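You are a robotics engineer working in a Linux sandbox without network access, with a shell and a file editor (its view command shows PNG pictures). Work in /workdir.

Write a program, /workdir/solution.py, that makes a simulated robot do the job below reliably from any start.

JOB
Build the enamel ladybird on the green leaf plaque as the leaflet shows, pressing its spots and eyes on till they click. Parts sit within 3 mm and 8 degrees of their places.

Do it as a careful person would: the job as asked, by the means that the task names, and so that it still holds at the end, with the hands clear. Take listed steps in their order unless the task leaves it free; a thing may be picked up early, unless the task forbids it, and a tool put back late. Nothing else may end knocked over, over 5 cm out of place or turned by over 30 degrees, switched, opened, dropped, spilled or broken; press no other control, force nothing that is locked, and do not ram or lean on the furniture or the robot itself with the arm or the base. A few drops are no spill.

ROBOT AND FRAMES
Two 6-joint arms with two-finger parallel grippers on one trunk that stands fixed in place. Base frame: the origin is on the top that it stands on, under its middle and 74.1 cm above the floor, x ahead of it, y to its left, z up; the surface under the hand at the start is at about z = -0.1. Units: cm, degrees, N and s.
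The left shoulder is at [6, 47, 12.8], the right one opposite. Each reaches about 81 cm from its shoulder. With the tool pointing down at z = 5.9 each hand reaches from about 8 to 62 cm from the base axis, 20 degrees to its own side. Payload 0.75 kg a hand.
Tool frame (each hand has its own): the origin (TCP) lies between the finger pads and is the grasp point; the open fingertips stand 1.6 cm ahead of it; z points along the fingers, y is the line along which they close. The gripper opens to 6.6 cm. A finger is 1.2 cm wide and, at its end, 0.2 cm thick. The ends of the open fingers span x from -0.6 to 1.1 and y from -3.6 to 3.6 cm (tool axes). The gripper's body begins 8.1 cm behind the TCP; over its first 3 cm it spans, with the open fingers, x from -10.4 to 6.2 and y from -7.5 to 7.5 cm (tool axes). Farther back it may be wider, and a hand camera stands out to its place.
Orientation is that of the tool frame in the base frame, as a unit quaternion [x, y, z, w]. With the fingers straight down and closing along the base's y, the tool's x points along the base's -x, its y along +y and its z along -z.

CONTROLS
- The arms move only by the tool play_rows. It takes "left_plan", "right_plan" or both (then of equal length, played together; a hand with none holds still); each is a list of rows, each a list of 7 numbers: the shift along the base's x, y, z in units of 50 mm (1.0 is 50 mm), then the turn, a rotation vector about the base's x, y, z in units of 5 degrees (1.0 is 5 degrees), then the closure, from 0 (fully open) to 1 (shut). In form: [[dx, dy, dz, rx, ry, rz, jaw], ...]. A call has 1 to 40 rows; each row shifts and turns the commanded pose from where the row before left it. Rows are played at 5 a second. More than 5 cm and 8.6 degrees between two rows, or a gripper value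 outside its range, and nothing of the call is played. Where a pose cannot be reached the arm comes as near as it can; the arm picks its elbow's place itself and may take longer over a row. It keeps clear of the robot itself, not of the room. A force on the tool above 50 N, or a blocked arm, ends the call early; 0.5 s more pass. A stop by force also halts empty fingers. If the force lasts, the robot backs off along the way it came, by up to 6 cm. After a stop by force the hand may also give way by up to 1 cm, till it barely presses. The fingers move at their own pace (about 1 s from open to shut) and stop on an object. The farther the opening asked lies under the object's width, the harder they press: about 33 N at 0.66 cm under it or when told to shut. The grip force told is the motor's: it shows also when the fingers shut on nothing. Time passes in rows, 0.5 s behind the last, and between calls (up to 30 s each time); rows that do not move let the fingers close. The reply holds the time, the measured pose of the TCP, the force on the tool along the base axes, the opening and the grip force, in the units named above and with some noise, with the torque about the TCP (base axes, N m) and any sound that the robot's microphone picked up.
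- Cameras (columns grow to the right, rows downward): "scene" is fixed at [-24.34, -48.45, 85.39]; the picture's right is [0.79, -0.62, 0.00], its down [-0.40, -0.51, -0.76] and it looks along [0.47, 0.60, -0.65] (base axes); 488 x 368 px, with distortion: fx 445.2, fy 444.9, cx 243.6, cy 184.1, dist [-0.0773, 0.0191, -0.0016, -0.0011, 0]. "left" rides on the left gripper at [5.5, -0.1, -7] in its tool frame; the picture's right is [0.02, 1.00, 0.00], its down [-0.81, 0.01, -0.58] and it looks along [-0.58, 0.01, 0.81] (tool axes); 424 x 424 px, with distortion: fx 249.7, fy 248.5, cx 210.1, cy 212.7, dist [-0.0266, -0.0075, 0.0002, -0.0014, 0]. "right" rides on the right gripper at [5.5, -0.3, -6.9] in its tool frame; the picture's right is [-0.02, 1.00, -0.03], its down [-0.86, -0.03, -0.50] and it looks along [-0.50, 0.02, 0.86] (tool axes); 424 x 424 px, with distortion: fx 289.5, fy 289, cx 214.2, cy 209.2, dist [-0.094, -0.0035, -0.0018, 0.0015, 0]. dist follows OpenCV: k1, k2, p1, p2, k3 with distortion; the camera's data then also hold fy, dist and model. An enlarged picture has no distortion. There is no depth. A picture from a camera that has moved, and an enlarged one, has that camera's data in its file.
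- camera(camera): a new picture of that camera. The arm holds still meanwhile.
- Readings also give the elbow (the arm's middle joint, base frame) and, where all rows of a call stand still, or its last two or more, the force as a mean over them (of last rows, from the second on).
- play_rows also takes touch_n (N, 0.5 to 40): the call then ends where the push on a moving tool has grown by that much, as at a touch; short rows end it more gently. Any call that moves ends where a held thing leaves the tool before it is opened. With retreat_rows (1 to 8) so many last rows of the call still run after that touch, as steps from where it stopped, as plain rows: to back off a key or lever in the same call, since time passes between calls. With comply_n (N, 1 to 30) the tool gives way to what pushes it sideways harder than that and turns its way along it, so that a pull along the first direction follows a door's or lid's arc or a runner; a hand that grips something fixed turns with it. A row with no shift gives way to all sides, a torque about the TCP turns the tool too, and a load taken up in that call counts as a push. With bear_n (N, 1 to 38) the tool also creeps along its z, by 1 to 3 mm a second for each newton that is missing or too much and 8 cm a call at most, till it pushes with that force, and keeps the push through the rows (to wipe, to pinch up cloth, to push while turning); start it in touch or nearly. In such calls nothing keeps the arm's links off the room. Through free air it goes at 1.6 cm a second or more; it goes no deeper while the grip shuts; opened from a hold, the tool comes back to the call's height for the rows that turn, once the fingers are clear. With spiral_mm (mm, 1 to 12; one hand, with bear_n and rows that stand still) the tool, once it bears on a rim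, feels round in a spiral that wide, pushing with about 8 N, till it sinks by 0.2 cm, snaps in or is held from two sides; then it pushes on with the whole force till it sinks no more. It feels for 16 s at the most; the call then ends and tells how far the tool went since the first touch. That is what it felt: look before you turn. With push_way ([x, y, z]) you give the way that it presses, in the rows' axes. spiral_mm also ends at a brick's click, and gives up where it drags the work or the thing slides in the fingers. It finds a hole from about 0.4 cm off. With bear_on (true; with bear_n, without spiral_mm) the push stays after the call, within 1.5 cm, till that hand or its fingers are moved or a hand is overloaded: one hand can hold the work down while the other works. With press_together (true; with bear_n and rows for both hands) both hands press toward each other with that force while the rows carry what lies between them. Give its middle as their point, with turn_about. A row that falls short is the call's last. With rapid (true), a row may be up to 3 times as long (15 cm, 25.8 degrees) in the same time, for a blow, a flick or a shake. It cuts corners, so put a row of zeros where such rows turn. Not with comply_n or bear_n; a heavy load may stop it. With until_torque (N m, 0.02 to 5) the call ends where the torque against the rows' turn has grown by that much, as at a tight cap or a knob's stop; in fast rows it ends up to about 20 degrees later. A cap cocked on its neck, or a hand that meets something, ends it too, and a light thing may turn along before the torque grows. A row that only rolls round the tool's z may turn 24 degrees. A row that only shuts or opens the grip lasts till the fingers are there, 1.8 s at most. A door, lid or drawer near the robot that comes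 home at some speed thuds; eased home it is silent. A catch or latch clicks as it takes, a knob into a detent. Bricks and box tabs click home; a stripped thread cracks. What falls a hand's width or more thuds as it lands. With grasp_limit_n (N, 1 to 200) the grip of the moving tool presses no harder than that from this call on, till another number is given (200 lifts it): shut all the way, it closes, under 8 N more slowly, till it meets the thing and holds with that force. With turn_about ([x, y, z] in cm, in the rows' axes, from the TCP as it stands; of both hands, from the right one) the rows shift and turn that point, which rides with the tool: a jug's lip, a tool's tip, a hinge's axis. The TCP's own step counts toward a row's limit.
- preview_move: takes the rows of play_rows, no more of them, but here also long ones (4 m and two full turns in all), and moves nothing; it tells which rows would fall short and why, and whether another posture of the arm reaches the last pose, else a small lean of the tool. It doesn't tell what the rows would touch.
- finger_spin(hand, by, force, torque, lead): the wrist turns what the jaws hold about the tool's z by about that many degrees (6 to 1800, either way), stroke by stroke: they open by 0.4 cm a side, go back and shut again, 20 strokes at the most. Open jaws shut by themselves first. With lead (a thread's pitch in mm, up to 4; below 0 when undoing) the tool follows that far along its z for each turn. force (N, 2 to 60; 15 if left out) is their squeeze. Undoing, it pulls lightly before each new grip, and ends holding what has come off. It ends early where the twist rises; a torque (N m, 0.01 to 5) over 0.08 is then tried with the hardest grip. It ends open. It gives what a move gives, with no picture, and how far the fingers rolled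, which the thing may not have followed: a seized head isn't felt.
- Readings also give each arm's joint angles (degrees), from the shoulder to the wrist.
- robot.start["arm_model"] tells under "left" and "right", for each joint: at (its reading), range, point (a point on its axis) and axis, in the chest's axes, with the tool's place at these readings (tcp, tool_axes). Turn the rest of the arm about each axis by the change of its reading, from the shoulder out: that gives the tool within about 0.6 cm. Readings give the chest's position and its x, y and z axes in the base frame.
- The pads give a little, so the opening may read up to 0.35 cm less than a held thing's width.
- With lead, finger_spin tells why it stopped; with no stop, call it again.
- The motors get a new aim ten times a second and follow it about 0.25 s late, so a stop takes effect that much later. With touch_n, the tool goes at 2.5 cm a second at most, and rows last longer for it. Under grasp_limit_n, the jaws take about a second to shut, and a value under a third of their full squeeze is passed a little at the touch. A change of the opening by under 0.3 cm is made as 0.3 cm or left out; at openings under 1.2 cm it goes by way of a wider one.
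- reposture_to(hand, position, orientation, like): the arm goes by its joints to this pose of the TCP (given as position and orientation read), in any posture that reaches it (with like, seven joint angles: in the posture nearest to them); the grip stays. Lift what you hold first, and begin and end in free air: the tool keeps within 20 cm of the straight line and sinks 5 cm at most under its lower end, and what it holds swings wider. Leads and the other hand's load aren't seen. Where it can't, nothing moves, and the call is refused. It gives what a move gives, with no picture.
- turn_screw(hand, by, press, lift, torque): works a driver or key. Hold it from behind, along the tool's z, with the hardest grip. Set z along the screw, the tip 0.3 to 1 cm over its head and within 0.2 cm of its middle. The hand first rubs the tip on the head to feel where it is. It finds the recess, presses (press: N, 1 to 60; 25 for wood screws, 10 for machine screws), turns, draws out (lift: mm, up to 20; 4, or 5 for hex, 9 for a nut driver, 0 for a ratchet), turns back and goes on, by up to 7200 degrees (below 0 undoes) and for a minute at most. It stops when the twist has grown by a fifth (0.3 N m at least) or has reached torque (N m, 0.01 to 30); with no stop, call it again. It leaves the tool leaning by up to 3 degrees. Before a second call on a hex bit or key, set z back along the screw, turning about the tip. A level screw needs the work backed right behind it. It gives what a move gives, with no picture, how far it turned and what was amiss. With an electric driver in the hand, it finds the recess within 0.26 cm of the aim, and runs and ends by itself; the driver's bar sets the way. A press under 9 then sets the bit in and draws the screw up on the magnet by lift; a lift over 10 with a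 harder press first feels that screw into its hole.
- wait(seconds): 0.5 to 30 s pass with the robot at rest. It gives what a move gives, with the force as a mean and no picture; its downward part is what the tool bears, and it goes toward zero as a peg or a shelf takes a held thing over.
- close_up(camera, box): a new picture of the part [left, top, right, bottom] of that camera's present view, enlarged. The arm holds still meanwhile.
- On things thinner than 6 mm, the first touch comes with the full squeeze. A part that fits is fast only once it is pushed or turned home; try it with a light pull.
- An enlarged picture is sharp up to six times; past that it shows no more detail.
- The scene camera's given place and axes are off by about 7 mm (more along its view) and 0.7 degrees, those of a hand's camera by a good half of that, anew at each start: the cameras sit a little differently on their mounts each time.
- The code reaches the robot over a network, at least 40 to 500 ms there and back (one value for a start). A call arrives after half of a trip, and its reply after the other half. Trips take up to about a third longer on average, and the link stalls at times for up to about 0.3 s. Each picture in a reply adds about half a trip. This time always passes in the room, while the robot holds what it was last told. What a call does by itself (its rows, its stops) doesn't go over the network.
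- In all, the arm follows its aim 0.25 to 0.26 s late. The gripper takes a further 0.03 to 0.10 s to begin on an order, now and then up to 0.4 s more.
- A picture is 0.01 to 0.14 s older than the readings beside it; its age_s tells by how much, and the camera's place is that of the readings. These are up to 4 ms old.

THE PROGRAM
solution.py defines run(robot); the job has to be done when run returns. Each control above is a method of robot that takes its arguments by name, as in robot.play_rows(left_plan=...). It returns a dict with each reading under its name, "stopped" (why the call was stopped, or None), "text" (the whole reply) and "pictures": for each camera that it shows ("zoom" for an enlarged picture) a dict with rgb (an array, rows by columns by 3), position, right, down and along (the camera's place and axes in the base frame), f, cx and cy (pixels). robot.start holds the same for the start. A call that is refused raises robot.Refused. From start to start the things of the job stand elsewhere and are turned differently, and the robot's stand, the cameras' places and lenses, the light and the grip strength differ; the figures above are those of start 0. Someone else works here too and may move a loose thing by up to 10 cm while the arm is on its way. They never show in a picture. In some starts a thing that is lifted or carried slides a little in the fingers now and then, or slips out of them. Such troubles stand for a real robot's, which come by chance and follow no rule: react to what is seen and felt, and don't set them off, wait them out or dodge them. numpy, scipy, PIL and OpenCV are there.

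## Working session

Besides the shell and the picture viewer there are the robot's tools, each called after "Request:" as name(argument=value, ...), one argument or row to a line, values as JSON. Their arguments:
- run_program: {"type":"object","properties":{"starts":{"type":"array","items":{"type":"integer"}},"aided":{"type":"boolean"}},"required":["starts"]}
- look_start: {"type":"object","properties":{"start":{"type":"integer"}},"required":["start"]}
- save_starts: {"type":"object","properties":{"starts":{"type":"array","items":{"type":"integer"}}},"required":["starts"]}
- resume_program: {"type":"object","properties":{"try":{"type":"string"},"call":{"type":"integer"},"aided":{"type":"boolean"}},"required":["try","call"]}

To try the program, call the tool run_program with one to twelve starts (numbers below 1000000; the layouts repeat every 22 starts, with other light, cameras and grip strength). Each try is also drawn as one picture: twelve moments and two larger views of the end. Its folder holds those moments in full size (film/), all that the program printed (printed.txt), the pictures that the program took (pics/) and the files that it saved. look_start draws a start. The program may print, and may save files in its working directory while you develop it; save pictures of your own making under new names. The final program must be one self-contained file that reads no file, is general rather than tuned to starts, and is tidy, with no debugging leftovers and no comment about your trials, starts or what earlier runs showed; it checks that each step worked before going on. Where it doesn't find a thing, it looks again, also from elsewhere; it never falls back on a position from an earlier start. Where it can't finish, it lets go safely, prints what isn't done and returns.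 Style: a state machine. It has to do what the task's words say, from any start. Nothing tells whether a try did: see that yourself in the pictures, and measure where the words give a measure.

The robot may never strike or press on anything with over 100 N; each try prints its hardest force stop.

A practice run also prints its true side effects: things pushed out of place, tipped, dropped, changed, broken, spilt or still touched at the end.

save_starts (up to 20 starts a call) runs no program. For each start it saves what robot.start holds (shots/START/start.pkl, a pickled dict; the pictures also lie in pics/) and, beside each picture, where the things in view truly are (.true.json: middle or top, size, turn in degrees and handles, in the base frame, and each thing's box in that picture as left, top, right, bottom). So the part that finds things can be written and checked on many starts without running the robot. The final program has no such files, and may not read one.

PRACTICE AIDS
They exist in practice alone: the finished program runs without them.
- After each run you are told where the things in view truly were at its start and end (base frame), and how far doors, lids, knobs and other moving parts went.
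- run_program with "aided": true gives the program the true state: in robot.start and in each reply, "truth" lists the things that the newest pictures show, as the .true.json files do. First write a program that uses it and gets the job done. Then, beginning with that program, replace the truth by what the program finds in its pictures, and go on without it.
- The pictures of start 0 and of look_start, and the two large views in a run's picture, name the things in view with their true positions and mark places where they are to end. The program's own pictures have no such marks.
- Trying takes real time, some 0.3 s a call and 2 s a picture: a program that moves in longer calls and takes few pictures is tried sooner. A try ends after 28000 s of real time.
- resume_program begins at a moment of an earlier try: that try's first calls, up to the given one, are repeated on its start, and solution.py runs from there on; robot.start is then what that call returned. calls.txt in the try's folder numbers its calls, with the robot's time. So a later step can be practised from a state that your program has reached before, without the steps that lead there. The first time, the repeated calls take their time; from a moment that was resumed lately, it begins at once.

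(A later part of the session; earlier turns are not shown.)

```bash
cd /workdir; python3 -c "
import json,pickle
for s in range(26):
    th={}
    for c in ('scene','left','right'):
        for t in json.load(open(f'shots/{s}/pics/000_{c}.true.json'))['things']:
            th[(t['name'],tuple(t['centre']))]=t
    d=pickle.load(open(f'shots/{s}/start.pkl','rb'))
    print(s,'L',d['left_position'],d['left_orientation'],'R',d['right_position'],'chest',d['chest position'],'sh',d['arm_model']['left']['point'][1],'scene',d['pictures']['scene']['position'],d['pictures']['scene']['f'], d['pictures']['left']['f'],d['pictures']['right']['f'])
    if s in (0,14,22):
        for k,t in sorted(th.items()): print('   ',t['name'],t['centre'],t['size'],t['yaw'],t['tilt'],t['foot_top_z'])
    else:
        print('   ',[(t['name'],t['centre'],t['size'],t['yaw'],t['foot_top_z']) for k,t in th.items() if 'plaque' in k[0]], len(th), set(t['tilt'] for t in th.values()))
"
```

```text
0 L [33.8, 41.37, 28.86] [0.0, 1.0, 0.003, -0.009] R [39.4, -46.91, 20.16] chest [-0.0, 0.02, 12.79] sh [6.0, 47.0, 0.0] scene [-24.34 -48.45  85.39] 445.2 249.7 289.5
    ladybird collar [44.3, -2.8, 0.4] [8.0, 1.8, 1.1] -97.0 0 [-0.1, 1.0]
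    ladybird feeler [35.5, 33.6, 0.4] [5.3, 1.4, 1.0] -30.0 0 [-0.1, 0.9]
    ladybird feeler [49.7, 32.4, 0.4] [5.3, 1.4, 1.0] -7.0 0 [-0.1, 0.9]
    ladybird head [32.9, -8.8, 0.4] [5.4, 3.6, 1.1] -79.0 0 [-0.1, 1.0]
    ladybird leg [40.8, 42.4, 0.4] [5.9, 1.4, 1.0] -4.0 0 [-0.1, 0.9]
    ladybird leg [41.1, 45.9, 0.4] [5.9, 1.4, 1.0] -7.0 0 [-0.1, 0.9]
    ladybird leg [42.8, 35.2, 0.4] [5.9, 1.4, 1.0] -18.0 0 [-0.1, 0.9]
    ladybird leg [47.4, 52.4, 0.4] [5.9, 1.4, 1.0] -4.0 0 [-0.1, 0.9]
    ladybird leg [55.8, 38.5, 0.4] [5.9, 1.4, 1.0] 12.0 0 [-0.1, 0.9]
    ladybird leg [58.3, 48.4, 0.4] [5.9, 1.4, 1.0] -27.0 0 [-0.1, 0.9]
    ladybird spot [16.7, 38.9, 0.6] [1.9, 1.9, 1.3] 86.0 0 [-0.1, 1.2]
    ladybird spot [41.7, 28.5, 0.6] [1.9, 1.9, 1.3] 65.0 0 [-0.1, 1.2]
    ladybird spot [45.0, -13.6, 0.6] [1.9, 1.9, 1.3] 66.0 0 [-0.1, 1.2]
    leaf plaque [41.1, 14.8, 1.7] [21.5, 24.9, 3.5] -86.0 0 [-0.1, 3.4]
    left wing case [28.4, 0.6, 0.4] [5.3, 10.7, 1.1] -98.0 0 [-0.1, 1.0]
    right wing case [21.5, -10.8, 0.4] [5.3, 10.7, 1.1] -97.0 0 [-0.1, 1.0]
1 L [26.85, 23.21, 32.71] [0.001, 1.0, 0.007, -0.006] R [27.98, -6.4, 23.93] chest [-0.0, -0.0, 12.8] sh [6.0, 47.0, 0.0] scene [ 4.92 77.56 75.85] 380.5 249.4 267.6
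    [('leaf plaque', [36.3, 17.1, 1.1], [23.6, 27.3, 3.9], -95.0, [-0.8, 3.0])] 16 {0}
2 L [29.25, 29.99, 32.25] [0.001, 1.0, 0.006, -0.008] R [39.45, -46.93, 20.19] chest [0.0, -0.01, 12.81] sh [6.0, 47.0, 0.0] scene [ -7.58 -40.99  92.01] 435.3 239.8 250.4
    [('leaf plaque', [41.0, 14.4, 1.9], [23.2, 26.9, 3.8], -87.0, [0.0, 3.8])] 16 {0}
3 L [32.83, 47.38, 26.86] [0.0, 1.0, 0.001, -0.01] R [28.66, 0.53, 20.44] chest [-0.0, -0.02, 12.79] sh [6.0, 47.0, 0.0] scene [23.97 93.85 69.23] 449.1 227.1 244.3
    [('leaf plaque', [34.8, 13.9, 1.5], [21.6, 25.0, 3.5], -119.0, [-0.2, 3.3])] 16 {0}
4 L [31.62, 36.69, 30.39] [-0.001, 1.0, 0.003, -0.009] R [39.45, -46.92, 20.16] chest [-0.02, -0.01, 12.8] sh [6.0, 47.0, 0.0] scene [  1.19 -53.91  93.12] 451.2 233.6 241.1
    [('leaf plaque', [29.2, 19.1, 0.8], [21.6, 25.0, 3.5], -78.0, [-0.9, 2.6])] 16 {0}
5 L [33.27, 32.67, 27.49] [0.0, 1.0, 0.005, -0.01] R [28.67, -1.06, 20.56] chest [0.02, 0.01, 12.81] sh [6.0, 47.0, 0.0] scene [-31.73  94.41  91.33] 479.0 240.2 268.8
    [('leaf plaque', [36.9, 13.0, 1.8], [22.7, 26.3, 3.7], -86.0, [0.0, 3.7])] 16 {0}
6 L [33.36, 46.98, 25.54] [0.0, 1.0, 0.001, -0.01] R [28.6, 1.45, 19.99] chest [-0.01, 0.01, 12.79] sh [6.0, 47.0, 0.0] scene [-27.15 -54.49  30.7 ] 474.2 227.6 254.5
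    [('leaf plaque', [26.7, 13.7, 1.2], [22.1, 25.6, 3.6], -87.0, [-0.6, 3.0])] 16 {0}
7 L [35.17, 47.05, 23.0] [0.0, 1.0, 0.001, -0.01] R [39.4, -46.95, 20.15] chest [0.01, 0.02, 12.78] sh [6.0, 47.0, 0.0] scene [-23.99 -42.39  85.29] 451.2 243.2 244.5
    [('leaf plaque', [35.5, 18.5, 1.5], [24.2, 28.0, 4.0], -114.0, [-0.4, 3.5])] 16 {0}
8 L [32.52, 47.52, 24.42] [0.001, 1.0, 0.001, -0.01] R [28.67, 0.98, 19.96] chest [0.01, -0.02, 12.8] sh [6.0, 47.0, 0.0] scene [ 12.27 -30.89  88.58] 352.2 256.4 236.1
    [('leaf plaque', [33.6, 15.0, 1.2], [23.1, 26.8, 3.8], -100.0, [-0.6, 3.1])] 16 {0}
9 L [33.99, 46.3, 24.5] [0.001, 1.0, 0.001, -0.009] R [39.46, -47.04, 20.19] chest [0.01, -0.01, 12.79] sh [6.0, 47.0, 0.0] scene [-15.63 -54.13  85.08] 373.8 271.1 274.4
    [('leaf plaque', [30.9, 11.8, 1.0], [21.4, 24.7, 3.5], -56.0, [-0.7, 2.8])] 16 {0}
10 L [31.4, 27.6, 24.41] [0.001, 1.0, 0.005, -0.008] R [28.55, -0.4, 19.69] chest [-0.0, -0.0, 12.8] sh [6.0, 47.0, 0.0] scene [-12.24  64.52  91.01] 471.6 234.6 224.5
    [('leaf plaque', [32.0, 14.9, 0.9], [22.1, 25.6, 3.6], -110.0, [-1.0, 2.7])] 16 {0}
11 L [28.33, 21.27, 30.24] [0.002, 1.0, 0.008, -0.008] R [35.02, -1.91, 19.9] chest [0.01, 0.01, 12.78] sh [6.0, 47.0, 0.0] scene [11.15 81.67 68.78] 406.7 239.5 248.9
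    [('leaf plaque', [39.0, 14.3, 1.2], [23.8, 27.5, 3.9], -81.0, [-0.8, 3.1])] 16 {0}
12 L [35.36, 45.82, 22.63] [-0.001, 1.0, 0.001, -0.01] R [39.44, -47.0, 20.2] chest [0.02, -0.0, 12.78] sh [6.0, 47.0, 0.0] scene [-34.47 -50.76  76.21] 438.7 255.5 221.2
    [('leaf plaque', [33.1, 20.4, 1.0], [22.8, 26.4, 3.7], -93.0, [-0.8, 2.9])] 16 {0}
13 L [37.36, 33.43, 23.01] [0.001, 1.0, 0.004, -0.01] R [39.42, -47.03, 20.18] chest [-0.01, -0.02, 12.79] sh [6.0, 47.0, 0.0] scene [-15.99 -57.27  85.4 ] 379.9 244.5 249.3
    [('leaf plaque', [33.6, 16.1, 1.7], [22.2, 25.7, 3.6], -67.0, [-0.1, 3.5])] 16 {0}
14 L [39.27, 41.76, 25.82] [0.001, 1.0, 0.002, -0.011] R [28.63, -0.04, 20.52] chest [-0.01, -0.02, 12.8] sh [6.0, 47.0, 0.0] scene [ 10.38  15.12 100.98] 440.9 236.8 229.0
    ladybird collar [43.0, -9.5, 0.4] [8.5, 1.9, 1.1] -88.0 0 [-0.2, 0.9]
    ladybird feeler [31.6, 31.4, 0.3] [5.6, 1.5, 1.0] -2.0 0 [-0.2, 0.8]
    ladybird feeler [48.0, 31.1, 0.3] [5.6, 1.5, 1.0] -49.0 0 [-0.2, 0.8]
    ladybird head [37.2, -5.4, 0.4] [5.7, 3.8, 1.1] -82.0 0 [-0.2, 0.9]
    ladybird leg [28.3, 37.0, 0.3] [6.2, 1.5, 1.0] 8.0 0 [-0.2, 0.8]
    ladybird leg [28.8, 48.0, 0.3] [6.2, 1.5, 1.0] 19.0 0 [-0.2, 0.8]
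    ladybird leg [29.3, 42.8, 0.3] [6.2, 1.5, 1.0] -13.0 0 [-0.2, 0.8]
    ladybird leg [37.3, 42.4, 0.3] [6.2, 1.5, 1.0] -12.0 0 [-0.2, 0.8]
    ladybird leg [37.3, 47.4, 0.3] [6.2, 1.5, 1.0] -14.0 0 [-0.2, 0.8]
    ladybird leg [44.0, 49.7, 0.3] [6.2, 1.5, 1.0] -15.0 0 [-0.2, 0.8]
    ladybird spot [12.4, 33.2, 0.5] [2.0, 2.0, 1.4] 54.0 0 [-0.2, 1.2]
    ladybird spot [15.6, 30.0, 0.5] [2.0, 2.0, 1.4] 147.0 0 [-0.2, 1.2]
    ladybird spot [21.6, 33.6, 0.5] [2.0, 2.0, 1.4] 132.0 0 [-0.2, 1.2]
    leaf plaque [33.9, 13.6, 1.7] [22.7, 26.3, 3.7] -94.0 0 [-0.2, 3.5]
    left wing case [27.3, -2.2, 0.4] [5.6, 11.3, 1.1] -96.0 0 [-0.2, 0.9]
    right wing case [34.6, -16.2, 0.4] [5.6, 11.3, 1.1] -53.0 0 [-0.2, 0.9]
15 L [29.97, 18.82, 24.87] [0.003, 1.0, 0.008, -0.007] R [34.18, -7.9, 20.62] chest [0.0, 0.02, 12.79] sh [6.0, 47.0, 0.0] scene [  8.57 -37.94  89.54] 464.3 240.6 218.9
    [('leaf plaque', [36.1, 10.6, 1.8], [23.9, 27.7, 3.9], -90.0, [-0.2, 3.7])] 16 {0}
16 L [31.48, 35.2, 33.15] [0.002, 1.0, 0.004, -0.009] R [39.45, -46.89, 20.16] chest [0.0, 0.01, 12.79] sh [6.0, 47.0, 0.0] scene [-27.44 -39.78  94.35] 474.2 228.7 231.3
    [('leaf plaque', [35.3, 21.0, 1.3], [23.6, 27.3, 3.9], -101.0, [-0.6, 3.3])] 16 {0}
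17 L [36.74, 27.69, 24.89] [0.002, 1.0, 0.006, -0.008] R [28.65, -0.19, 20.13] chest [-0.02, -0.01, 12.81] sh [6.0, 47.0, 0.0] scene [-37.1  -33.49  67.96] 415.6 269.7 254.0
    [('leaf plaque', [37.6, 13.1, 1.4], [23.6, 27.4, 3.9], -86.0, [-0.5, 3.3])] 16 {0}
18 L [29.61, 33.28, 31.73] [-0.001, 1.0, 0.004, -0.009] R [28.62, 0.54, 20.05] chest [-0.01, 0.0, 12.81] sh [6.0, 47.0, 0.0] scene [14.71 87.29 63.84] 374.7 278.6 212.8
    [('leaf plaque', [39.1, 12.2, 1.2], [21.3, 24.6, 3.5], -74.0, [-0.6, 2.9])] 16 {0}
19 L [37.33, 46.35, 23.08] [-0.003, 1.0, 0.001, -0.01] R [28.69, 0.1, 20.11] chest [0.01, 0.01, 12.8] sh [6.0, 47.0, 0.0] scene [-11.04 114.19  76.15] 464.9 229.5 254.4
    [('leaf plaque', [35.3, 9.9, 1.3], [22.0, 25.5, 3.6], -106.0, [-0.5, 3.0])] 16 {0}
20 L [38.59, 44.96, 25.6] [0.001, 1.0, 0.0, -0.01] R [39.46, -47.04, 20.21] chest [-0.01, 0.02, 12.79] sh [6.0, 47.0, 0.0] scene [-14.95 -40.01  98.7 ] 479.0 258.8 221.7
    [('leaf plaque', [36.2, 15.9, 1.7], [23.7, 27.5, 3.9], -87.0, [-0.2, 3.7])] 16 {0}
21 L [29.69, 29.57, 30.34] [0.0, 1.0, 0.006, -0.008] R [28.66, -0.23, 20.09] chest [0.01, -0.01, 12.79] sh [6.0, 47.0, 0.0] scene [ 11.84   3.64 105.14] 388.4 198.7 256.1
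    [('leaf plaque', [39.1, 9.7, 1.2], [21.5, 24.9, 3.5], -108.0, [-0.5, 3.0])] 16 {0}
22 L [34.63, 37.96, 27.65] [-0.001, 1.0, 0.003, -0.009] R [39.41, -46.93, 20.17] chest [0.0, 0.01, 12.78] sh [6.0, 47.0, 0.0] scene [-15.89 -49.5   90.26] 444.9 258.5 223.5
    ladybird collar [44.3, -2.8, 0.4] [8.0, 1.8, 1.1] -97.0 0 [-0.1, 1.0]
    ladybird feeler [35.5, 33.6, 0.4] [5.3, 1.4, 1.0] -30.0 0 [-0.1, 0.9]
    ladybird feeler [49.7, 32.4, 0.4] [5.3, 1.4, 1.0] -7.0 0 [-0.1, 0.9]
    ladybird head [32.9, -8.8, 0.4] [5.4, 3.6, 1.1] -79.0 0 [-0.1, 1.0]
    ladybird leg [40.8, 42.4, 0.4] [5.9, 1.4, 1.0] -4.0 0 [-0.1, 0.9]
    ladybird leg [41.1, 45.9, 0.4] [5.9, 1.4, 1.0] -7.0 0 [-0.1, 0.9]
    ladybird leg [42.8, 35.2, 0.4] [5.9, 1.4, 1.0] -18.0 0 [-0.1, 0.9]
    ladybird leg [47.4, 52.4, 0.4] [5.9, 1.4, 1.0] -4.0 0 [-0.1, 0.9]
    ladybird leg [55.8, 38.5, 0.4] [5.9, 1.4, 1.0] 12.0 0 [-0.1, 0.9]
    ladybird leg [58.3, 48.4, 0.4] [5.9, 1.4, 1.0] -27.0 0 [-0.1, 0.9]
    ladybird spot [16.7, 38.9, 0.6] [1.9, 1.9, 1.3] 86.0 0 [-0.1, 1.2]
    ladybird spot [41.7, 28.5, 0.6] [1.9, 1.9, 1.3] 65.0 0 [-0.1, 1.2]
    ladybird spot [45.0, -13.6, 0.6] [1.9, 1.9, 1.3] 66.0 0 [-0.1, 1.2]
    leaf plaque [41.1, 14.8, 1.7] [21.5, 24.9, 3.5] -86.0 0 [-0.1, 3.4]
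    left wing case [28.4, 0.6, 0.4] [5.3, 10.7, 1.1] -98.0 0 [-0.1, 1.0]
    right wing case [21.5, -10.8, 0.4] [5.3, 10.7, 1.1] -97.0 0 [-0.1, 1.0]
23 L [28.17, 21.54, 29.07] [0.001, 1.0, 0.007, -0.006] R [28.12, -5.59, 19.92] chest [0.01, -0.0, 12.81] sh [6.0, 47.0, 0.0] scene [ 5.43 76.77 76.85] 353.0 224.1 233.7
    [('leaf plaque', [36.3, 17.1, 1.1], [23.6, 27.3, 3.9], -95.0, [-0.8, 3.0])] 16 {0}
24 L [29.42, 29.8, 28.36] [0.001, 1.0, 0.006, -0.008] R [39.45, -46.92, 20.2] chest [0.0, -0.0, 12.8] sh [6.0, 47.0, 0.0] scene [-18.46 -42.31  83.49] 469.5 251.6 213.0
    [('leaf plaque', [41.0, 14.4, 1.9], [23.2, 26.9, 3.8], -87.0, [0.0, 3.8])] 16 {0}
25 L [32.99, 45.75, 26.69] [0.0, 1.0, 0.002, -0.01] R [39.43, -46.95, 20.17] chest [0.01, 0.02, 12.8] sh [6.0, 47.0, 0.0] scene [ -9.28 -42.57  94.26] 442.7 223.5 252.7
    [('leaf plaque', [34.8, 13.9, 1.5], [21.6, 25.0, 3.5], -119.0, [-0.2, 3.3])] 16 {0}
```

```bash
cd /workdir; cat > solution.py <<'EOF'
import numpy as np, pickle
from scipy.spatial.transform import Rotation as Rot
def run(robot):
    s=robot.start
    r=robot.close_up(camera="scene", box=[140,0,360,130])
    print(r['text'])
    print({k:(v if k!='rgb' else v.shape) for k,v in r['pictures']['zoom'].items()})
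    for bx in ([145,5,250,60],[245,5,355,65],[145,50,250,125],[240,50,345,128],[195,145,300,260],[95,125,200,230]):
        r=robot.close_up(camera="scene", box=bx)
        print({k:(v if k!='rgb' else v.shape) for k,v in r['pictures']['zoom'].items()})
    # right arm out of the way
    r=robot.play_rows(right_plan=[[0,-0.6,0,0,0,0,0]]*10)
    print(r['text']); print(r['pictures'].keys())
    r=robot.play_rows(left_plan=[[-0.1,-0.56,-0.1,0,0,0,0]]*10)
    print(r['text']); print(r['pictures'].keys())
    r=robot.camera(camera="left")
    print(r['text'])
    r=robot.close_up(camera="left", box=[0,0,424,424])
    print(r['text'])
    print({k:(v if k!='rgb' else v.shape) for k,v in r['pictures']['zoom'].items()})
    r=robot.play_rows(left_plan=[[0.2,0,0,0,-0.5,0,0]]*10)
    r=robot.camera(camera="left")
    for bx in ([0,0,424,424],[60,100,210,250],[210,100,360,250],[60,200,210,350],[210,200,360,350]):
        r=robot.close_up(camera="left", box=bx)
    print(r['text'])
EOF
```

```text
(no output)
```

Request:
run_program(
  starts=[14],
  aided=true,
)

```text
start 14: the program ran to its end; ended at 9 s after 18 calls; force stops 0; side effects: none; picture: runs/004_start14/film.png
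truly, at the start (base frame, cm): leaf plaque middle [33.9, 13.6, 1.7], turned -94.0 degrees; ladybird leg middle [28.8, 48.0, 0.3], turned 19.0 degrees; ladybird leg middle [29.3, 42.8, 0.3], turned -13.0 degrees; ladybird leg middle [28.3, 37.0, 0.3], turned 8.0 degrees; ladybird leg middle [44.0, 49.7, 0.3], turned -15.0 degrees; ladybird leg middle [37.3, 47.4, 0.3], turned -14.0 degrees; ladybird leg middle [37.3, 42.4, 0.3], turned -12.0 degrees; ladybird feeler middle [31.6, 31.4, 0.3], turned -2.0 degrees; ladybird feeler middle [48.0, 31.1, 0.3], turned -49.0 degrees; right wing case middle [34.6, -16.2, 0.4], turned -53.0 degrees; left wing case middle [27.3, -2.2, 0.4], turned -96.0 degrees; ladybird collar middle [43.0, -9.5, 0.4], turned -88.0 degrees; ladybird head middle [37.2, -5.4, 0.4], turned -82.0 degrees; ladybird spot middle [12.4, 33.2, 0.5], turned 54.0 degrees; ladybird spot middle [21.6, 33.6, 0.5], turned 132.0 degrees; ladybird spot middle [15.6, 30.0, 0.5], turned 147.0 degrees
truly, at the end (base frame, cm): leaf plaque middle [33.9, 13.6, 1.7], turned -94.0 degrees; ladybird leg middle [28.8, 48.0, 0.3], turned 19.0 degrees; ladybird leg middle [29.3, 42.8, 0.3], turned -13.0 degrees; ladybird leg middle [44.0, 49.7, 0.3], turned -15.0 degrees; ladybird leg middle [37.3, 47.4, 0.3], turned -14.0 degrees; ladybird leg middle [37.3, 42.4, 0.3], turned -12.0 degrees; ladybird feeler middle [31.6, 31.4, 0.3], turned -2.0 degrees; ladybird feeler middle [48.0, 31.1, 0.3], turned -49.0 degrees; right wing case middle [34.6, -16.2, 0.4], turned -53.0 degrees; left wing case middle [27.3, -2.2, 0.4], turned -96.0 degrees; ladybird collar middle [43.0, -9.5, 0.4], turned -88.0 degrees; ladybird head middle [37.2, -5.4, 0.4], turned -82.0 degrees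; ladybird spot middle [12.4, 33.2, 0.5], turned 54.0 degrees; ladybird spot middle [21.6, 33.6, 0.5], turned 132.0 degrees; ladybird spot middle [15.6, 30.0, 0.5], turned 147.0 degrees; ladybird spot middle [57.4, -12.3, 0.5], turned 126.0 degrees
: array([ 0.2573,  0.0284, -0.9659]), 'f': 2036.3, 'cx': -30.0, 'cy': 658.0, 'age_s': 0.09, 'rgb': (372, 488, 3)}
{'position': array([ 10.38,  15.12, 100.98]), 'right': array([ 0.1096, -0.994 ,  0.    ]), 'down': array([-0.9601, -0.1059, -0.2588]), 'along': array([ 0.2573,  0.0284, -0.9659]), 'f': 1428.2, 'cx': 198.6, 'cy': 148.7, 'age_s': 0.1, 'rgb': (372, 488, 3)}
{'position': array([ 10.38,  15.12, 100.98]), 'right': array([ 0.1096, -0.994 ,  0.    ]), 'down': array([-0.9601, -0.1059, -0.2588]), 'along': array([ 0.2573,  0.0284, -0.9659]), 'f': 1559.0, 'cx': 549.5, 'cy': 233.6, 'age_s': 0.101, 'rgb': (372, 488, 3)}
t: 3.3
left_position: [39.25, 41.72, 25.82]
left_orientation: [0.001, 1.0, 0.001, -0.011]
left_force: [1.6, -1.4, 1.2]
left_moment: [0.08, 0.02, 0.06]
left_gripper_width: 6.6
left_grip_force: 0.0
left_joint angles: [8.9, -3.3, 0.0, 88.2, 0.1, 96.4, 8.8]
left_elbow: [10.2, 46.31, 43.09]
right_position: [28.5, -29.97, 21.3]
right_orientation: [-0.004, 1.0, -0.005, -0.006]
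right_force: [5.3, 4.7, 2.1]
right_moment: [-0.01, -0.1, -0.15]
right_gripper_width: 6.6
right_grip_force: 0.1
right_joint angles: [37.1, -13.8, 0.0, 107.7, 0.0, 87.0, 36.6]
right_elbow: [4.9, -47.81, 43.4]
right joints allow a turn about the tool's z of: [140.0, -210.0]
chest position: [-0.01, -0.02, 12.8]
chest axes: [[1.0, 0.0, 0.0], [0.0, 1.0, 0.0], [0.0, 0.0, 1.0]]
dict_keys([])
t: 5.9
left_position: [34.16, 14.22, 20.42]
left_orientation: [0.003, 1.0, 0.007, -0.01]
left_force: [-7.1, 10.2, -4.4]
left_moment: [-0.09, -0.05, -0.13]
left_gripper_width: 6.6
left_grip_force: 0.0
left_joint angles: [49.2, 15.3, 0.0, 74.2, 0.3, 91.8, 48.9]
left_elbow: [14.9, 36.71, 40.21]
right_position: [28.44, -30.0, 21.26]
right_orientation: [-0.004, 1.0, -0.005, -0.007]
right_force: [5.7, 5.4, 3.4]
right_moment: [-0.04, -0.05, -0.15]
right_gripper_width: 6.6
right_grip_force: 0.0
right_joint angles: [37.1, -13.9, 0.0, 107.9, 0.0, 87.0, 36.5]
right_elbow: [4.9, -47.9, 43.38]
left joints allow a turn about the tool's z of: [220.0, -120.0]
chest position: [-0.01, -0.02, 12.8]
chest axes: [[1.0, 0.0, 0.0], [0.0, 1.0, 0.0], [0.0, 0.0, 1.0]]
dict_keys([])
taken
0.98 times; it has an f, cx and cy of its own
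{'position': array([29.21, 13.46, 27.38]), 'right': array([-0.1462,  0.9889, -0.0283]), 'down': array([0.797 , 0.1347, 0.5886]), 'along': array([ 0.5859,  0.0635, -0.8079]), 'f': 233.2, 'cx': 208.6, 'cy': 211.2, 'age_s': 0.09, 'rgb': (424, 424, 3)}
2.77 times; it has an f, cx and cy of its own
```

```bash
cd /workdir; ls -R runs/004_start14; cat runs/004_start14/calls.txt; head -c 1500 runs/004_start14/printed.txt; cat > dev/montage.py <<'EOF'
import sys,cv2,numpy as np
def montage(files,out,cols=3,scale=1.0,label=True):
    ims=[]
    for f in files:
        im=cv2.imread(f) if isinstance(f,str) else f
        if scale!=1: im=cv2.resize(im,None,fx=scale,fy=scale,interpolation=cv2.INTER_CUBIC if scale>1 else cv2.INTER_AREA)
        else: im=im.copy()
        if label and isinstance(f,str): cv2.putText(im,f.split('/')[-1][:-4],(4,14),0,0.45,(0,255,255),1)
        ims.append(im)
    h=max(i.shape[0] for i in ims); w=max(i.shape[1] for i in ims)
    rows=(len(ims)+cols-1)//cols
    M=np.zeros((rows*h,cols*w,3),np.uint8)
    for k,i in enumerate(ims):
        r,c=divmod(k,cols); M[r*h:r*h+i.shape[0],c*w:c*w+i.shape[1]]=i
    cv2.imwrite(out,M)
if __name__=='__main__':
    montage(sys.argv[4:],sys.argv[1],int(sys.argv[2]),float(sys.argv[3]))
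EOF
python3 dev/montage.py view/m.png 4 1 runs/004_start14/pics/*_zoom.png
```

```text
runs/004_start14:
calls.txt
film
film.png
pics
printed.txt
solution.py

runs/004_start14/film:
00_0s.png
01_0s.png
02_0s.png
03_6s.png
04_6s.png
05_6s.png
06_6s.png
07_6s.png
08_6s.png
09_9s.png
10_9s.png
11_9s.png

runs/004_start14/pics:
000_left.json
000_left.png
000_right.json
000_right.png
000_scene.json
000_scene.png
001_zoom.json
001_zoom.png
002_zoom.json
002_zoom.png
003_zoom.json
003_zoom.png
004_zoom.json
004_zoom.png
005_zoom.json
005_zoom.png
006_zoom.json
006_zoom.png
007_zoom.json
007_zoom.png
011_left.json
011_left.png
012_zoom.json
012_zoom.png
014_left.json
014_left.png
015_zoom.json
015_zoom.png
016_zoom.json
016_zoom.png
017_zoom.json
017_zoom.png
018_zoom.json
018_zoom.png
019_zoom.json
019_zoom.png
1 0.0 s close_up
2 0.1 s close_up
3 0.3 s close_up
4 0.4 s close_up
5 0.5 s close_up
6 0.6 s close_up
7 0.7 s close_up
8 3.3 s play_rows
9 5.9 s play_rows
10 5.9 s camera
11 6.0 s close_up
12 8.7 s play_rows
13 8.7 s camera
14 8.8 s close_up
15 8.9 s close_up
16 9.0 s close_up
17 9.2 s close_up
18 9.3 s close_up
2.20 times; it has an f, cx and cy of its own
{'position': array([ 10.38,  15.12, 100.98]), 'right': array([ 0.1096, -0.994 ,  0.    ]), 'down': array([-0.9601, -0.1059, -0.2588]), 'along': array([ 0.2573,  0.0284, -0.9659]), 'f': 969.1, 'cx': 207.3, 'cy': 439.4, 'age_s': 0.082, 'rgb': (372, 488, 3)}
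{'position': array([ 10.38,  15.12, 100.98]), 'right': array([ 0.1096, -0.994 ,  0.    ]), 'down': array([-0.9601, -0.1059, -0.2588]), 'along': array([ 0.2573,  0.0284, -0.9659]), 'f': 2032.9, 'cx': 411.6, 'cy': 919.1, 'age_s': 0.092, 'rgb': (372, 488, 3)}
{'position': array([ 10.38,  15.12, 100.98]), 'right': array([ 0.1096, -0.994 ,  0.    ]), 'down': array([-0.9601, -0.1059, -0.2588]), 'along': array([ 0.2573,  0.0284, -0.9659]), 'f': 1938.2, 'cx': -50.9, 'cy': 874.4, 'age_s': 0.102, 'rgb': (372, 488, 3)}
{'position': array([ 10.38,  15.12, 100.98]), 'right': array([ 0.1096, -0.994 ,  0.    ]), 'down': array([-0.9601, -0.1059, -0.2588]), 'along': array([ 0.2573,  0.0284, -0.9659]), 'f': 2037.9, 'cx': 411.4, 'cy': 665.0, 'age_s': 0.08, 'rgb': (372, 488, 3)}
{'position': array([ 10.38,  15.12, 100.98]), 'right': array([ 0.1096, -0.994 ,  0.    ]), 'down': array([-0.9601, -0.1059, -0.2588]), 'along': array([ 0.2573,  0.0284, -0.9659]), 'f': 2036.3, 'cx': -30.0, 'cy': 658.0, 'age_s': 0.09, 'rgb': (372, 488, 3)}
{'position': array([ 10.38,  15.12, 100.98]), 'right': array([ 0.1096, -0.994 ,  0.    ]), 'down': array([-0.9601, -0.1059, -0.2588]), 'along': array([ 0.2573,  0.0284, -0.
```

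View /workdir/view/m.png

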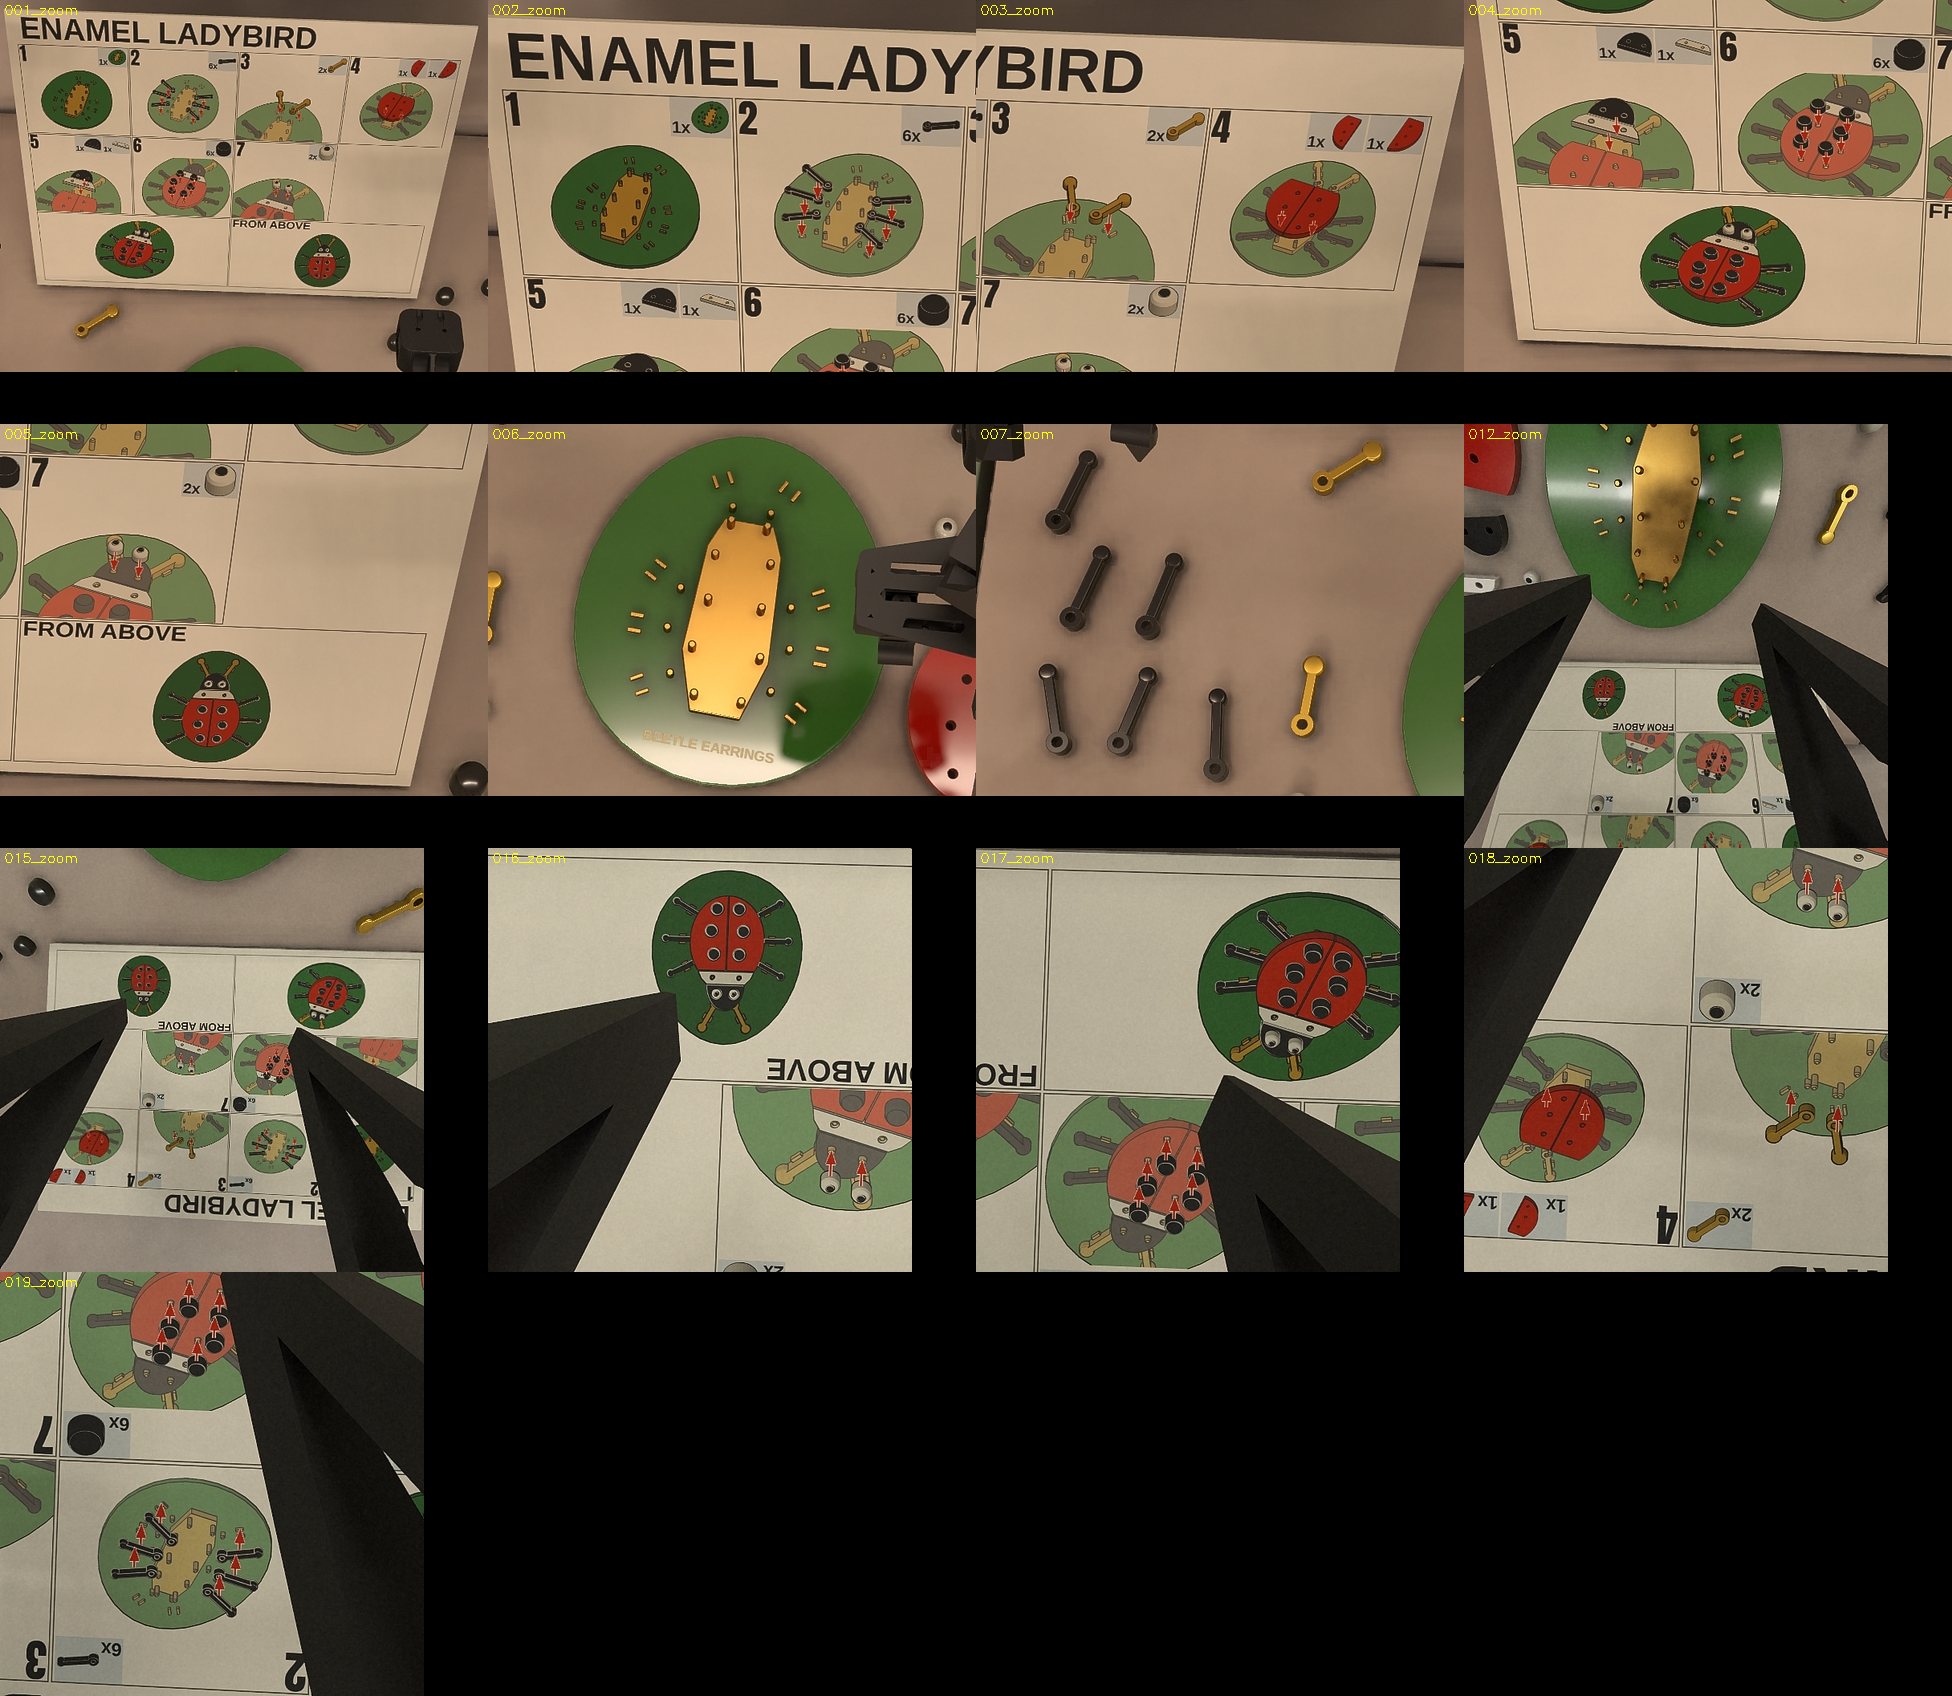

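```bash
cd /workdir
cat > dev/base0.py <<'EOF'
import numpy as np, pickle, time, os
from scipy.spatial.transform import Rotation as Rot
DOWN=np.array([[-1.,0,0],[0,1,0],[0,0,-1]])
def rz(d): return Rot.from_euler('z',d,degrees=True).as_matrix()
def ry(d): return Rot.from_euler('y',d,degrees=True).as_matrix()
def rx(d): return Rot.from_euler('x',d,degrees=True).as_matrix()
class Arm:
    def __init__(s,robot,side):
        s.robot,s.side=robot,side; s.read(robot.start); s.cp,s.cR=s.p.copy(),s.R.copy(); s.jaw=0.
    def read(s,r):
        s.r=r; s.p=np.array(r[s.side+'_position']); s.R=Rot.from_quat(r[s.side+'_orientation']).as_matrix(); s.q=np.array(r[s.side+'_joint angles']); s.f=np.array(r[s.side+'_force']); s.w=r[s.side+'_gripper_width']
    def play(s,rows,**k):
        r=s.robot.play_rows(**{s.side+'_plan':[[float(x) for x in w] for w in rows]},**k); s.read(r)
        if r['stopped']: print('stopped',r['stopped'])
        return r
    def go(s,p,R=None,jaw=None,step=3.,rest=1,**k):
        R=s.cR if R is None else R
        if jaw is not None: s.jaw=jaw
        d=np.array(p)-s.cp; w=Rot.from_matrix(R@s.cR.T).as_rotvec(degrees=True)
        n=int(max(1,np.ceil(np.linalg.norm(d)/step),np.ceil(np.linalg.norm(w)/7)))
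        s.cp,s.cR=np.array(p,float),R
        return s.play([[*(d/n/5),*(w/n/5),s.jaw]]*n+[[0]*6+[s.jaw]]*rest,**k)
    def state(s):
        return {k[len(s.side)+1:]:v for k,v in s.r.items() if k.startswith(s.side)}
LOG=[]
def shot(robot,cam,box,arm=None,tag=''):
    r=robot.close_up(camera=cam,box=[float(b) for b in box]); p=dict(r['pictures']['zoom']); p['tag']=tag; p['cam']=cam
    if arm: p['arm']=arm.state()
    LOG.append(p); return p
def proj(p,X):
    d=np.asarray(X)-p['position']; z=d@p['along']
    return np.stack([p['cx']+p['f']*(d@p['right'])/z,p['cy']+p['f']*(d@p['down'])/z],-1)
def save(robot):
    st={k:v for k,v in robot.start.items()}
    pickle.dump({'start':st,'log':LOG},open('log.pkl','wb'))
EOF
cat dev/base0.py > solution.py; cat >> solution.py <<'EOF'
def run(robot):
    print(os.getcwd(), os.cpu_count())
    np.set_printoptions(precision=2,suppress=True,linewidth=160)
    L=Arm(robot,'left'); R=Arm(robot,'right')
    print([a for a in dir(robot) if not a.startswith('_')])
    pl=[t for t in robot.start['truth'] if t['name']=='leaf plaque'][0] if isinstance(robot.start['truth'],list) else None
    if pl is None: print(robot.start['truth']); return
    c=np.array(pl['centre'])
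    R.go([28,-35,22])
    L.go(c+[0,0,9],DOWN)
    def pr(t): print(t,'cmd',L.cp,'err',L.p-L.cp,'rot',Rot.from_matrix(L.R@L.cR.T).as_rotvec(degrees=True),'q',L.q,'f',L.f,L.r['t'])
    pr('arr')
    for i in range(3): L.go(L.cp); pr('zero')
    L.read(robot.wait(seconds=3)); pr('wait')
    for ax in range(3):
        for sg in (1,-1):
            for i in range(8):
                d=np.zeros(3); d[ax]=0.1*sg
                L.go(L.cp+d,rest=0); pr(f'ax{ax} {sg}')
    t=time.time()
    k=0
    for yaw in (0,45,90,135,180,0,-45,-90):
        for (tilt,dist) in ((0,17),(25,20)):
            Rt=rz(yaw)@ry(tilt)@DOWN
            cam_dir=Rt@np.array([-0.4,0,0.92])
            campos=c-cam_dir*(dist+7)
            p=campos-Rt@np.array([5.5,0,-7])
            L.go(p,Rt,rest=3); pr(f'yaw {yaw} tilt {tilt}')
            shot(robot,'left',[0,0,424,424],L,f'{k}')
            k+=1
    print(time.time()-t)
    save(robot)
EOF
```

```text
(no output)
```

Request:
run_program(
  starts=[6],
  aided=true,
)

```text
start 6: the program ran to its end; ended at 89 s after 86 calls; force stops 0; side effects: none; picture: runs/005_start6/film.png
truly, at the start (base frame, cm): leaf plaque middle [26.7, 13.7, 1.2], turned -87.0 degrees; ladybird leg middle [20.6, 45.7, -0.1], turned -21.0 degrees; ladybird leg middle [22.2, 41.4, -0.1], turned 12.0 degrees; ladybird leg middle [25.0, 38.3, -0.1], turned -7.0 degrees; ladybird leg middle [31.3, 47.8, -0.1], turned -6.0 degrees; ladybird leg middle [37.7, 43.9, -0.1], turned 20.0 degrees; ladybird leg middle [37.9, 38.5, -0.1], turned 10.0 degrees; ladybird feeler middle [30.8, 28.9, -0.1], turned 4.0 degrees; ladybird feeler middle [34.8, 33.8, -0.1], turned -2.0 degrees; right wing case middle [13.9, -4.0, -0.1], turned -65.0 degrees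; left wing case middle [22.1, -15.1, -0.1], turned -87.0 degrees; ladybird collar middle [36.5, -6.4, -0.1], turned -99.0 degrees; ladybird head middle [32.5, -19.3, -0.1], turned -120.0 degrees; ladybird spot middle [46.8, -10.2, 0.1], turned 108.0 degrees; ladybird spot middle [36.4, -15.2, 0.1], turned 105.0 degrees; ladybird spot middle [8.9, 31.3, 0.1], turned 65.0 degrees
truly, at the end (base frame, cm): leaf plaque middle [26.7, 13.7, 1.2], turned -87.0 degrees; ladybird leg middle [20.6, 45.7, -0.1], turned -21.0 degrees; ladybird leg middle [22.2, 41.4, -0.1], turned 12.0 degrees; ladybird leg middle [25.0, 38.3, -0.1], turned -7.0 degrees; ladybird leg middle [31.3, 47.8, -0.1], turned -6.0 degrees; ladybird leg middle [37.7, 43.9, -0.1], turned 20.0 degrees; ladybird leg middle [37.9, 38.5, -0.1], turned 10.0 degrees; ladybird feeler middle [30.8, 28.9, -0.1], turned 4.0 degrees; ladybird feeler middle [34.8, 33.8, -0.1], turned -2.0 degrees; right wing case middle [13.9, -4.0, -0.1], turned -65.0 degrees; left wing case middle [22.1, -15.1, -0.1], turned -87.0 degrees; ladybird collar middle [36.5, -6.4, -0.1], turned -99.0 degrees; ladybird head middle [32.5, -19.3, -0.1], turned -120.0 degrees; ladybird spot middle [46.8, -10.2, 0.1], turned 108.0 degrees; ladybird spot middle [36.4, -15.2, 0.1], turned 105.0 degrees; ladybird spot middle [8.9, 31.3, 0.1], turned 65.0 degrees
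 [-0.1   0.53 -0.83] rot [ 1.95  0.11 -0.23] q [63.7  4.1  0.  99.1 -0.7 78.4 63.5] f [ 0.8  1.7 -6.3] 52.9
yaw 0 tilt 25 cmd [29.44 13.7  19.61] err [-0.05  0.26 -0.27] rot [ 1.28 -0.29 -0.05] q [ 46.5  20.6   0.   71.9  17.5 105.2  48.7] f [-8.1  9.2 -4.4] 55.0
yaw 45 tilt 0 cmd [23.8  10.8  16.28] err [ 0.22  0.05 -0.64] rot [ 2.17  0.15 -0.08] q [ 63.9  11.    0.   89.6  -0.8  81.3 108.9] f [  4.7 -10.4   1.1] 57.9
yaw 45 tilt 25 cmd [28.63 15.63 19.61] err [ 0.09  0.01 -0.61] rot [ 1.94  0.17 -0.01] q [42.1  6.1  0.  92.9 23.9 84.2 84.3] f [ 3.9 -4.6 -1.3] 60.0
yaw 90 tilt 0 cmd [26.7   9.6  16.28] err [ 0.04  0.43 -0.41] rot [1.94 0.49 0.  ] q [ 61.   14.7   0.   83.8  -0.5  83.4 151. ] f [-4.8 10.5 -2.4] 62.9
yaw 90 tilt 25 cmd [26.7  16.44 19.61] err [-0.04  0.01 -0.48] rot [2.08 0.59 0.04] q [ 47.6  -8.5   0.  109.7  17.6  62.9 131.9] f [ 5.1 -7.2  2.9] 65.0
yaw 135 tilt 0 cmd [29.6  10.8  16.28] err [-0.78  2.37  0.62] rot [ -5.72  -1.49 -14.28] q [ 54.6   6.7   0.   93.1   2.9  74.9 174.8] f [-4.1  8.9 -4.2] 66.9
yaw 135 tilt 25 cmd [24.77 15.63 19.61] err [ 2.84 -0.8  -1.36] rot [  8.43   6.93 -14.88] q [ 55.4  -2.9   0.  103.4   1.5  65.4 175.1] f [ 7.2 -6.1  1.9] 68.0
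yaw 180 tilt 0 cmd [30.8  13.7  16.28] err [-3.36  1.05  1.94] rot [ -8.18 -12.38 -59.27] q [ 55.4  -3.    0.  103.5   2.   65.4 175.2] f [ 1.3 -4.1  1.5] 68.9
yaw 180 tilt 25 cmd [23.96 13.7  19.61] err [ 3.55  1.1  -1.39] rot [  5.1   10.19 -59.64] q [ 55.4  -3.    0.  103.5   1.8  65.4 175.2] f [ 4.6 -6.6  0.3] 69.8
yaw 0 tilt 0 cmd [22.6  13.7  16.28] err [ 3.74  1.19 -1.75] rot [ 21.72  -7.2  -55.45] q [ 68.2  10.5   0.   95.4 -20.5  83.2  16.2] f [ 5.  -9.9 -0.4] 76.3
yaw 0 tilt 25 cmd [29.44 13.7  19.61] err [ 3.35  1.25 -1.41] rot [ -3.73  -7.67 -59.52] q [ 51.5  23.6   0.   67.5  -3.  105.5  -8.5] f [-8.7 10.6 -4.6] 78.4
yaw -45 tilt 0 cmd [23.8  16.6  16.28] err [ 3.86  1.3  -1.65] rot [  9.47 -19.75 -55.08] q [ 63.3  -3.8   0.  112.9 -20.8  62.1 -29.1] f [ 5.2 -8.6  1.4] 81.3
yaw -45 tilt 25 cmd [28.63 11.77 19.61] err [ 3.36  1.13 -1.49] rot [ -8.6   -1.91 -59.42] q [ 58.1  22.    0.   70.2 -11.9  99.5 -47.3] f [-6.8 11.  -4.6] 83.4
yaw -90 tilt 0 cmd [26.7  17.8  16.28] err [ 3.56  1.2  -1.55] rot [ -8.14 -19.84 -55.45] q [ 48.8  -8.    0.  117.3   0.7  50.1 -97.6] f [ 4.8 -7.   0.8] 86.3
yaw -90 tilt 25 cmd [26.7  10.96 19.61] err [ 3.72  1.44 -1.52] rot [ -8.18   5.72 -59.12] q [ 62.   13.4   0.   82.9 -15.6  85.5 -86.1] f [-2.5  8.  -1.7] 88.4
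23.231782913208008
```

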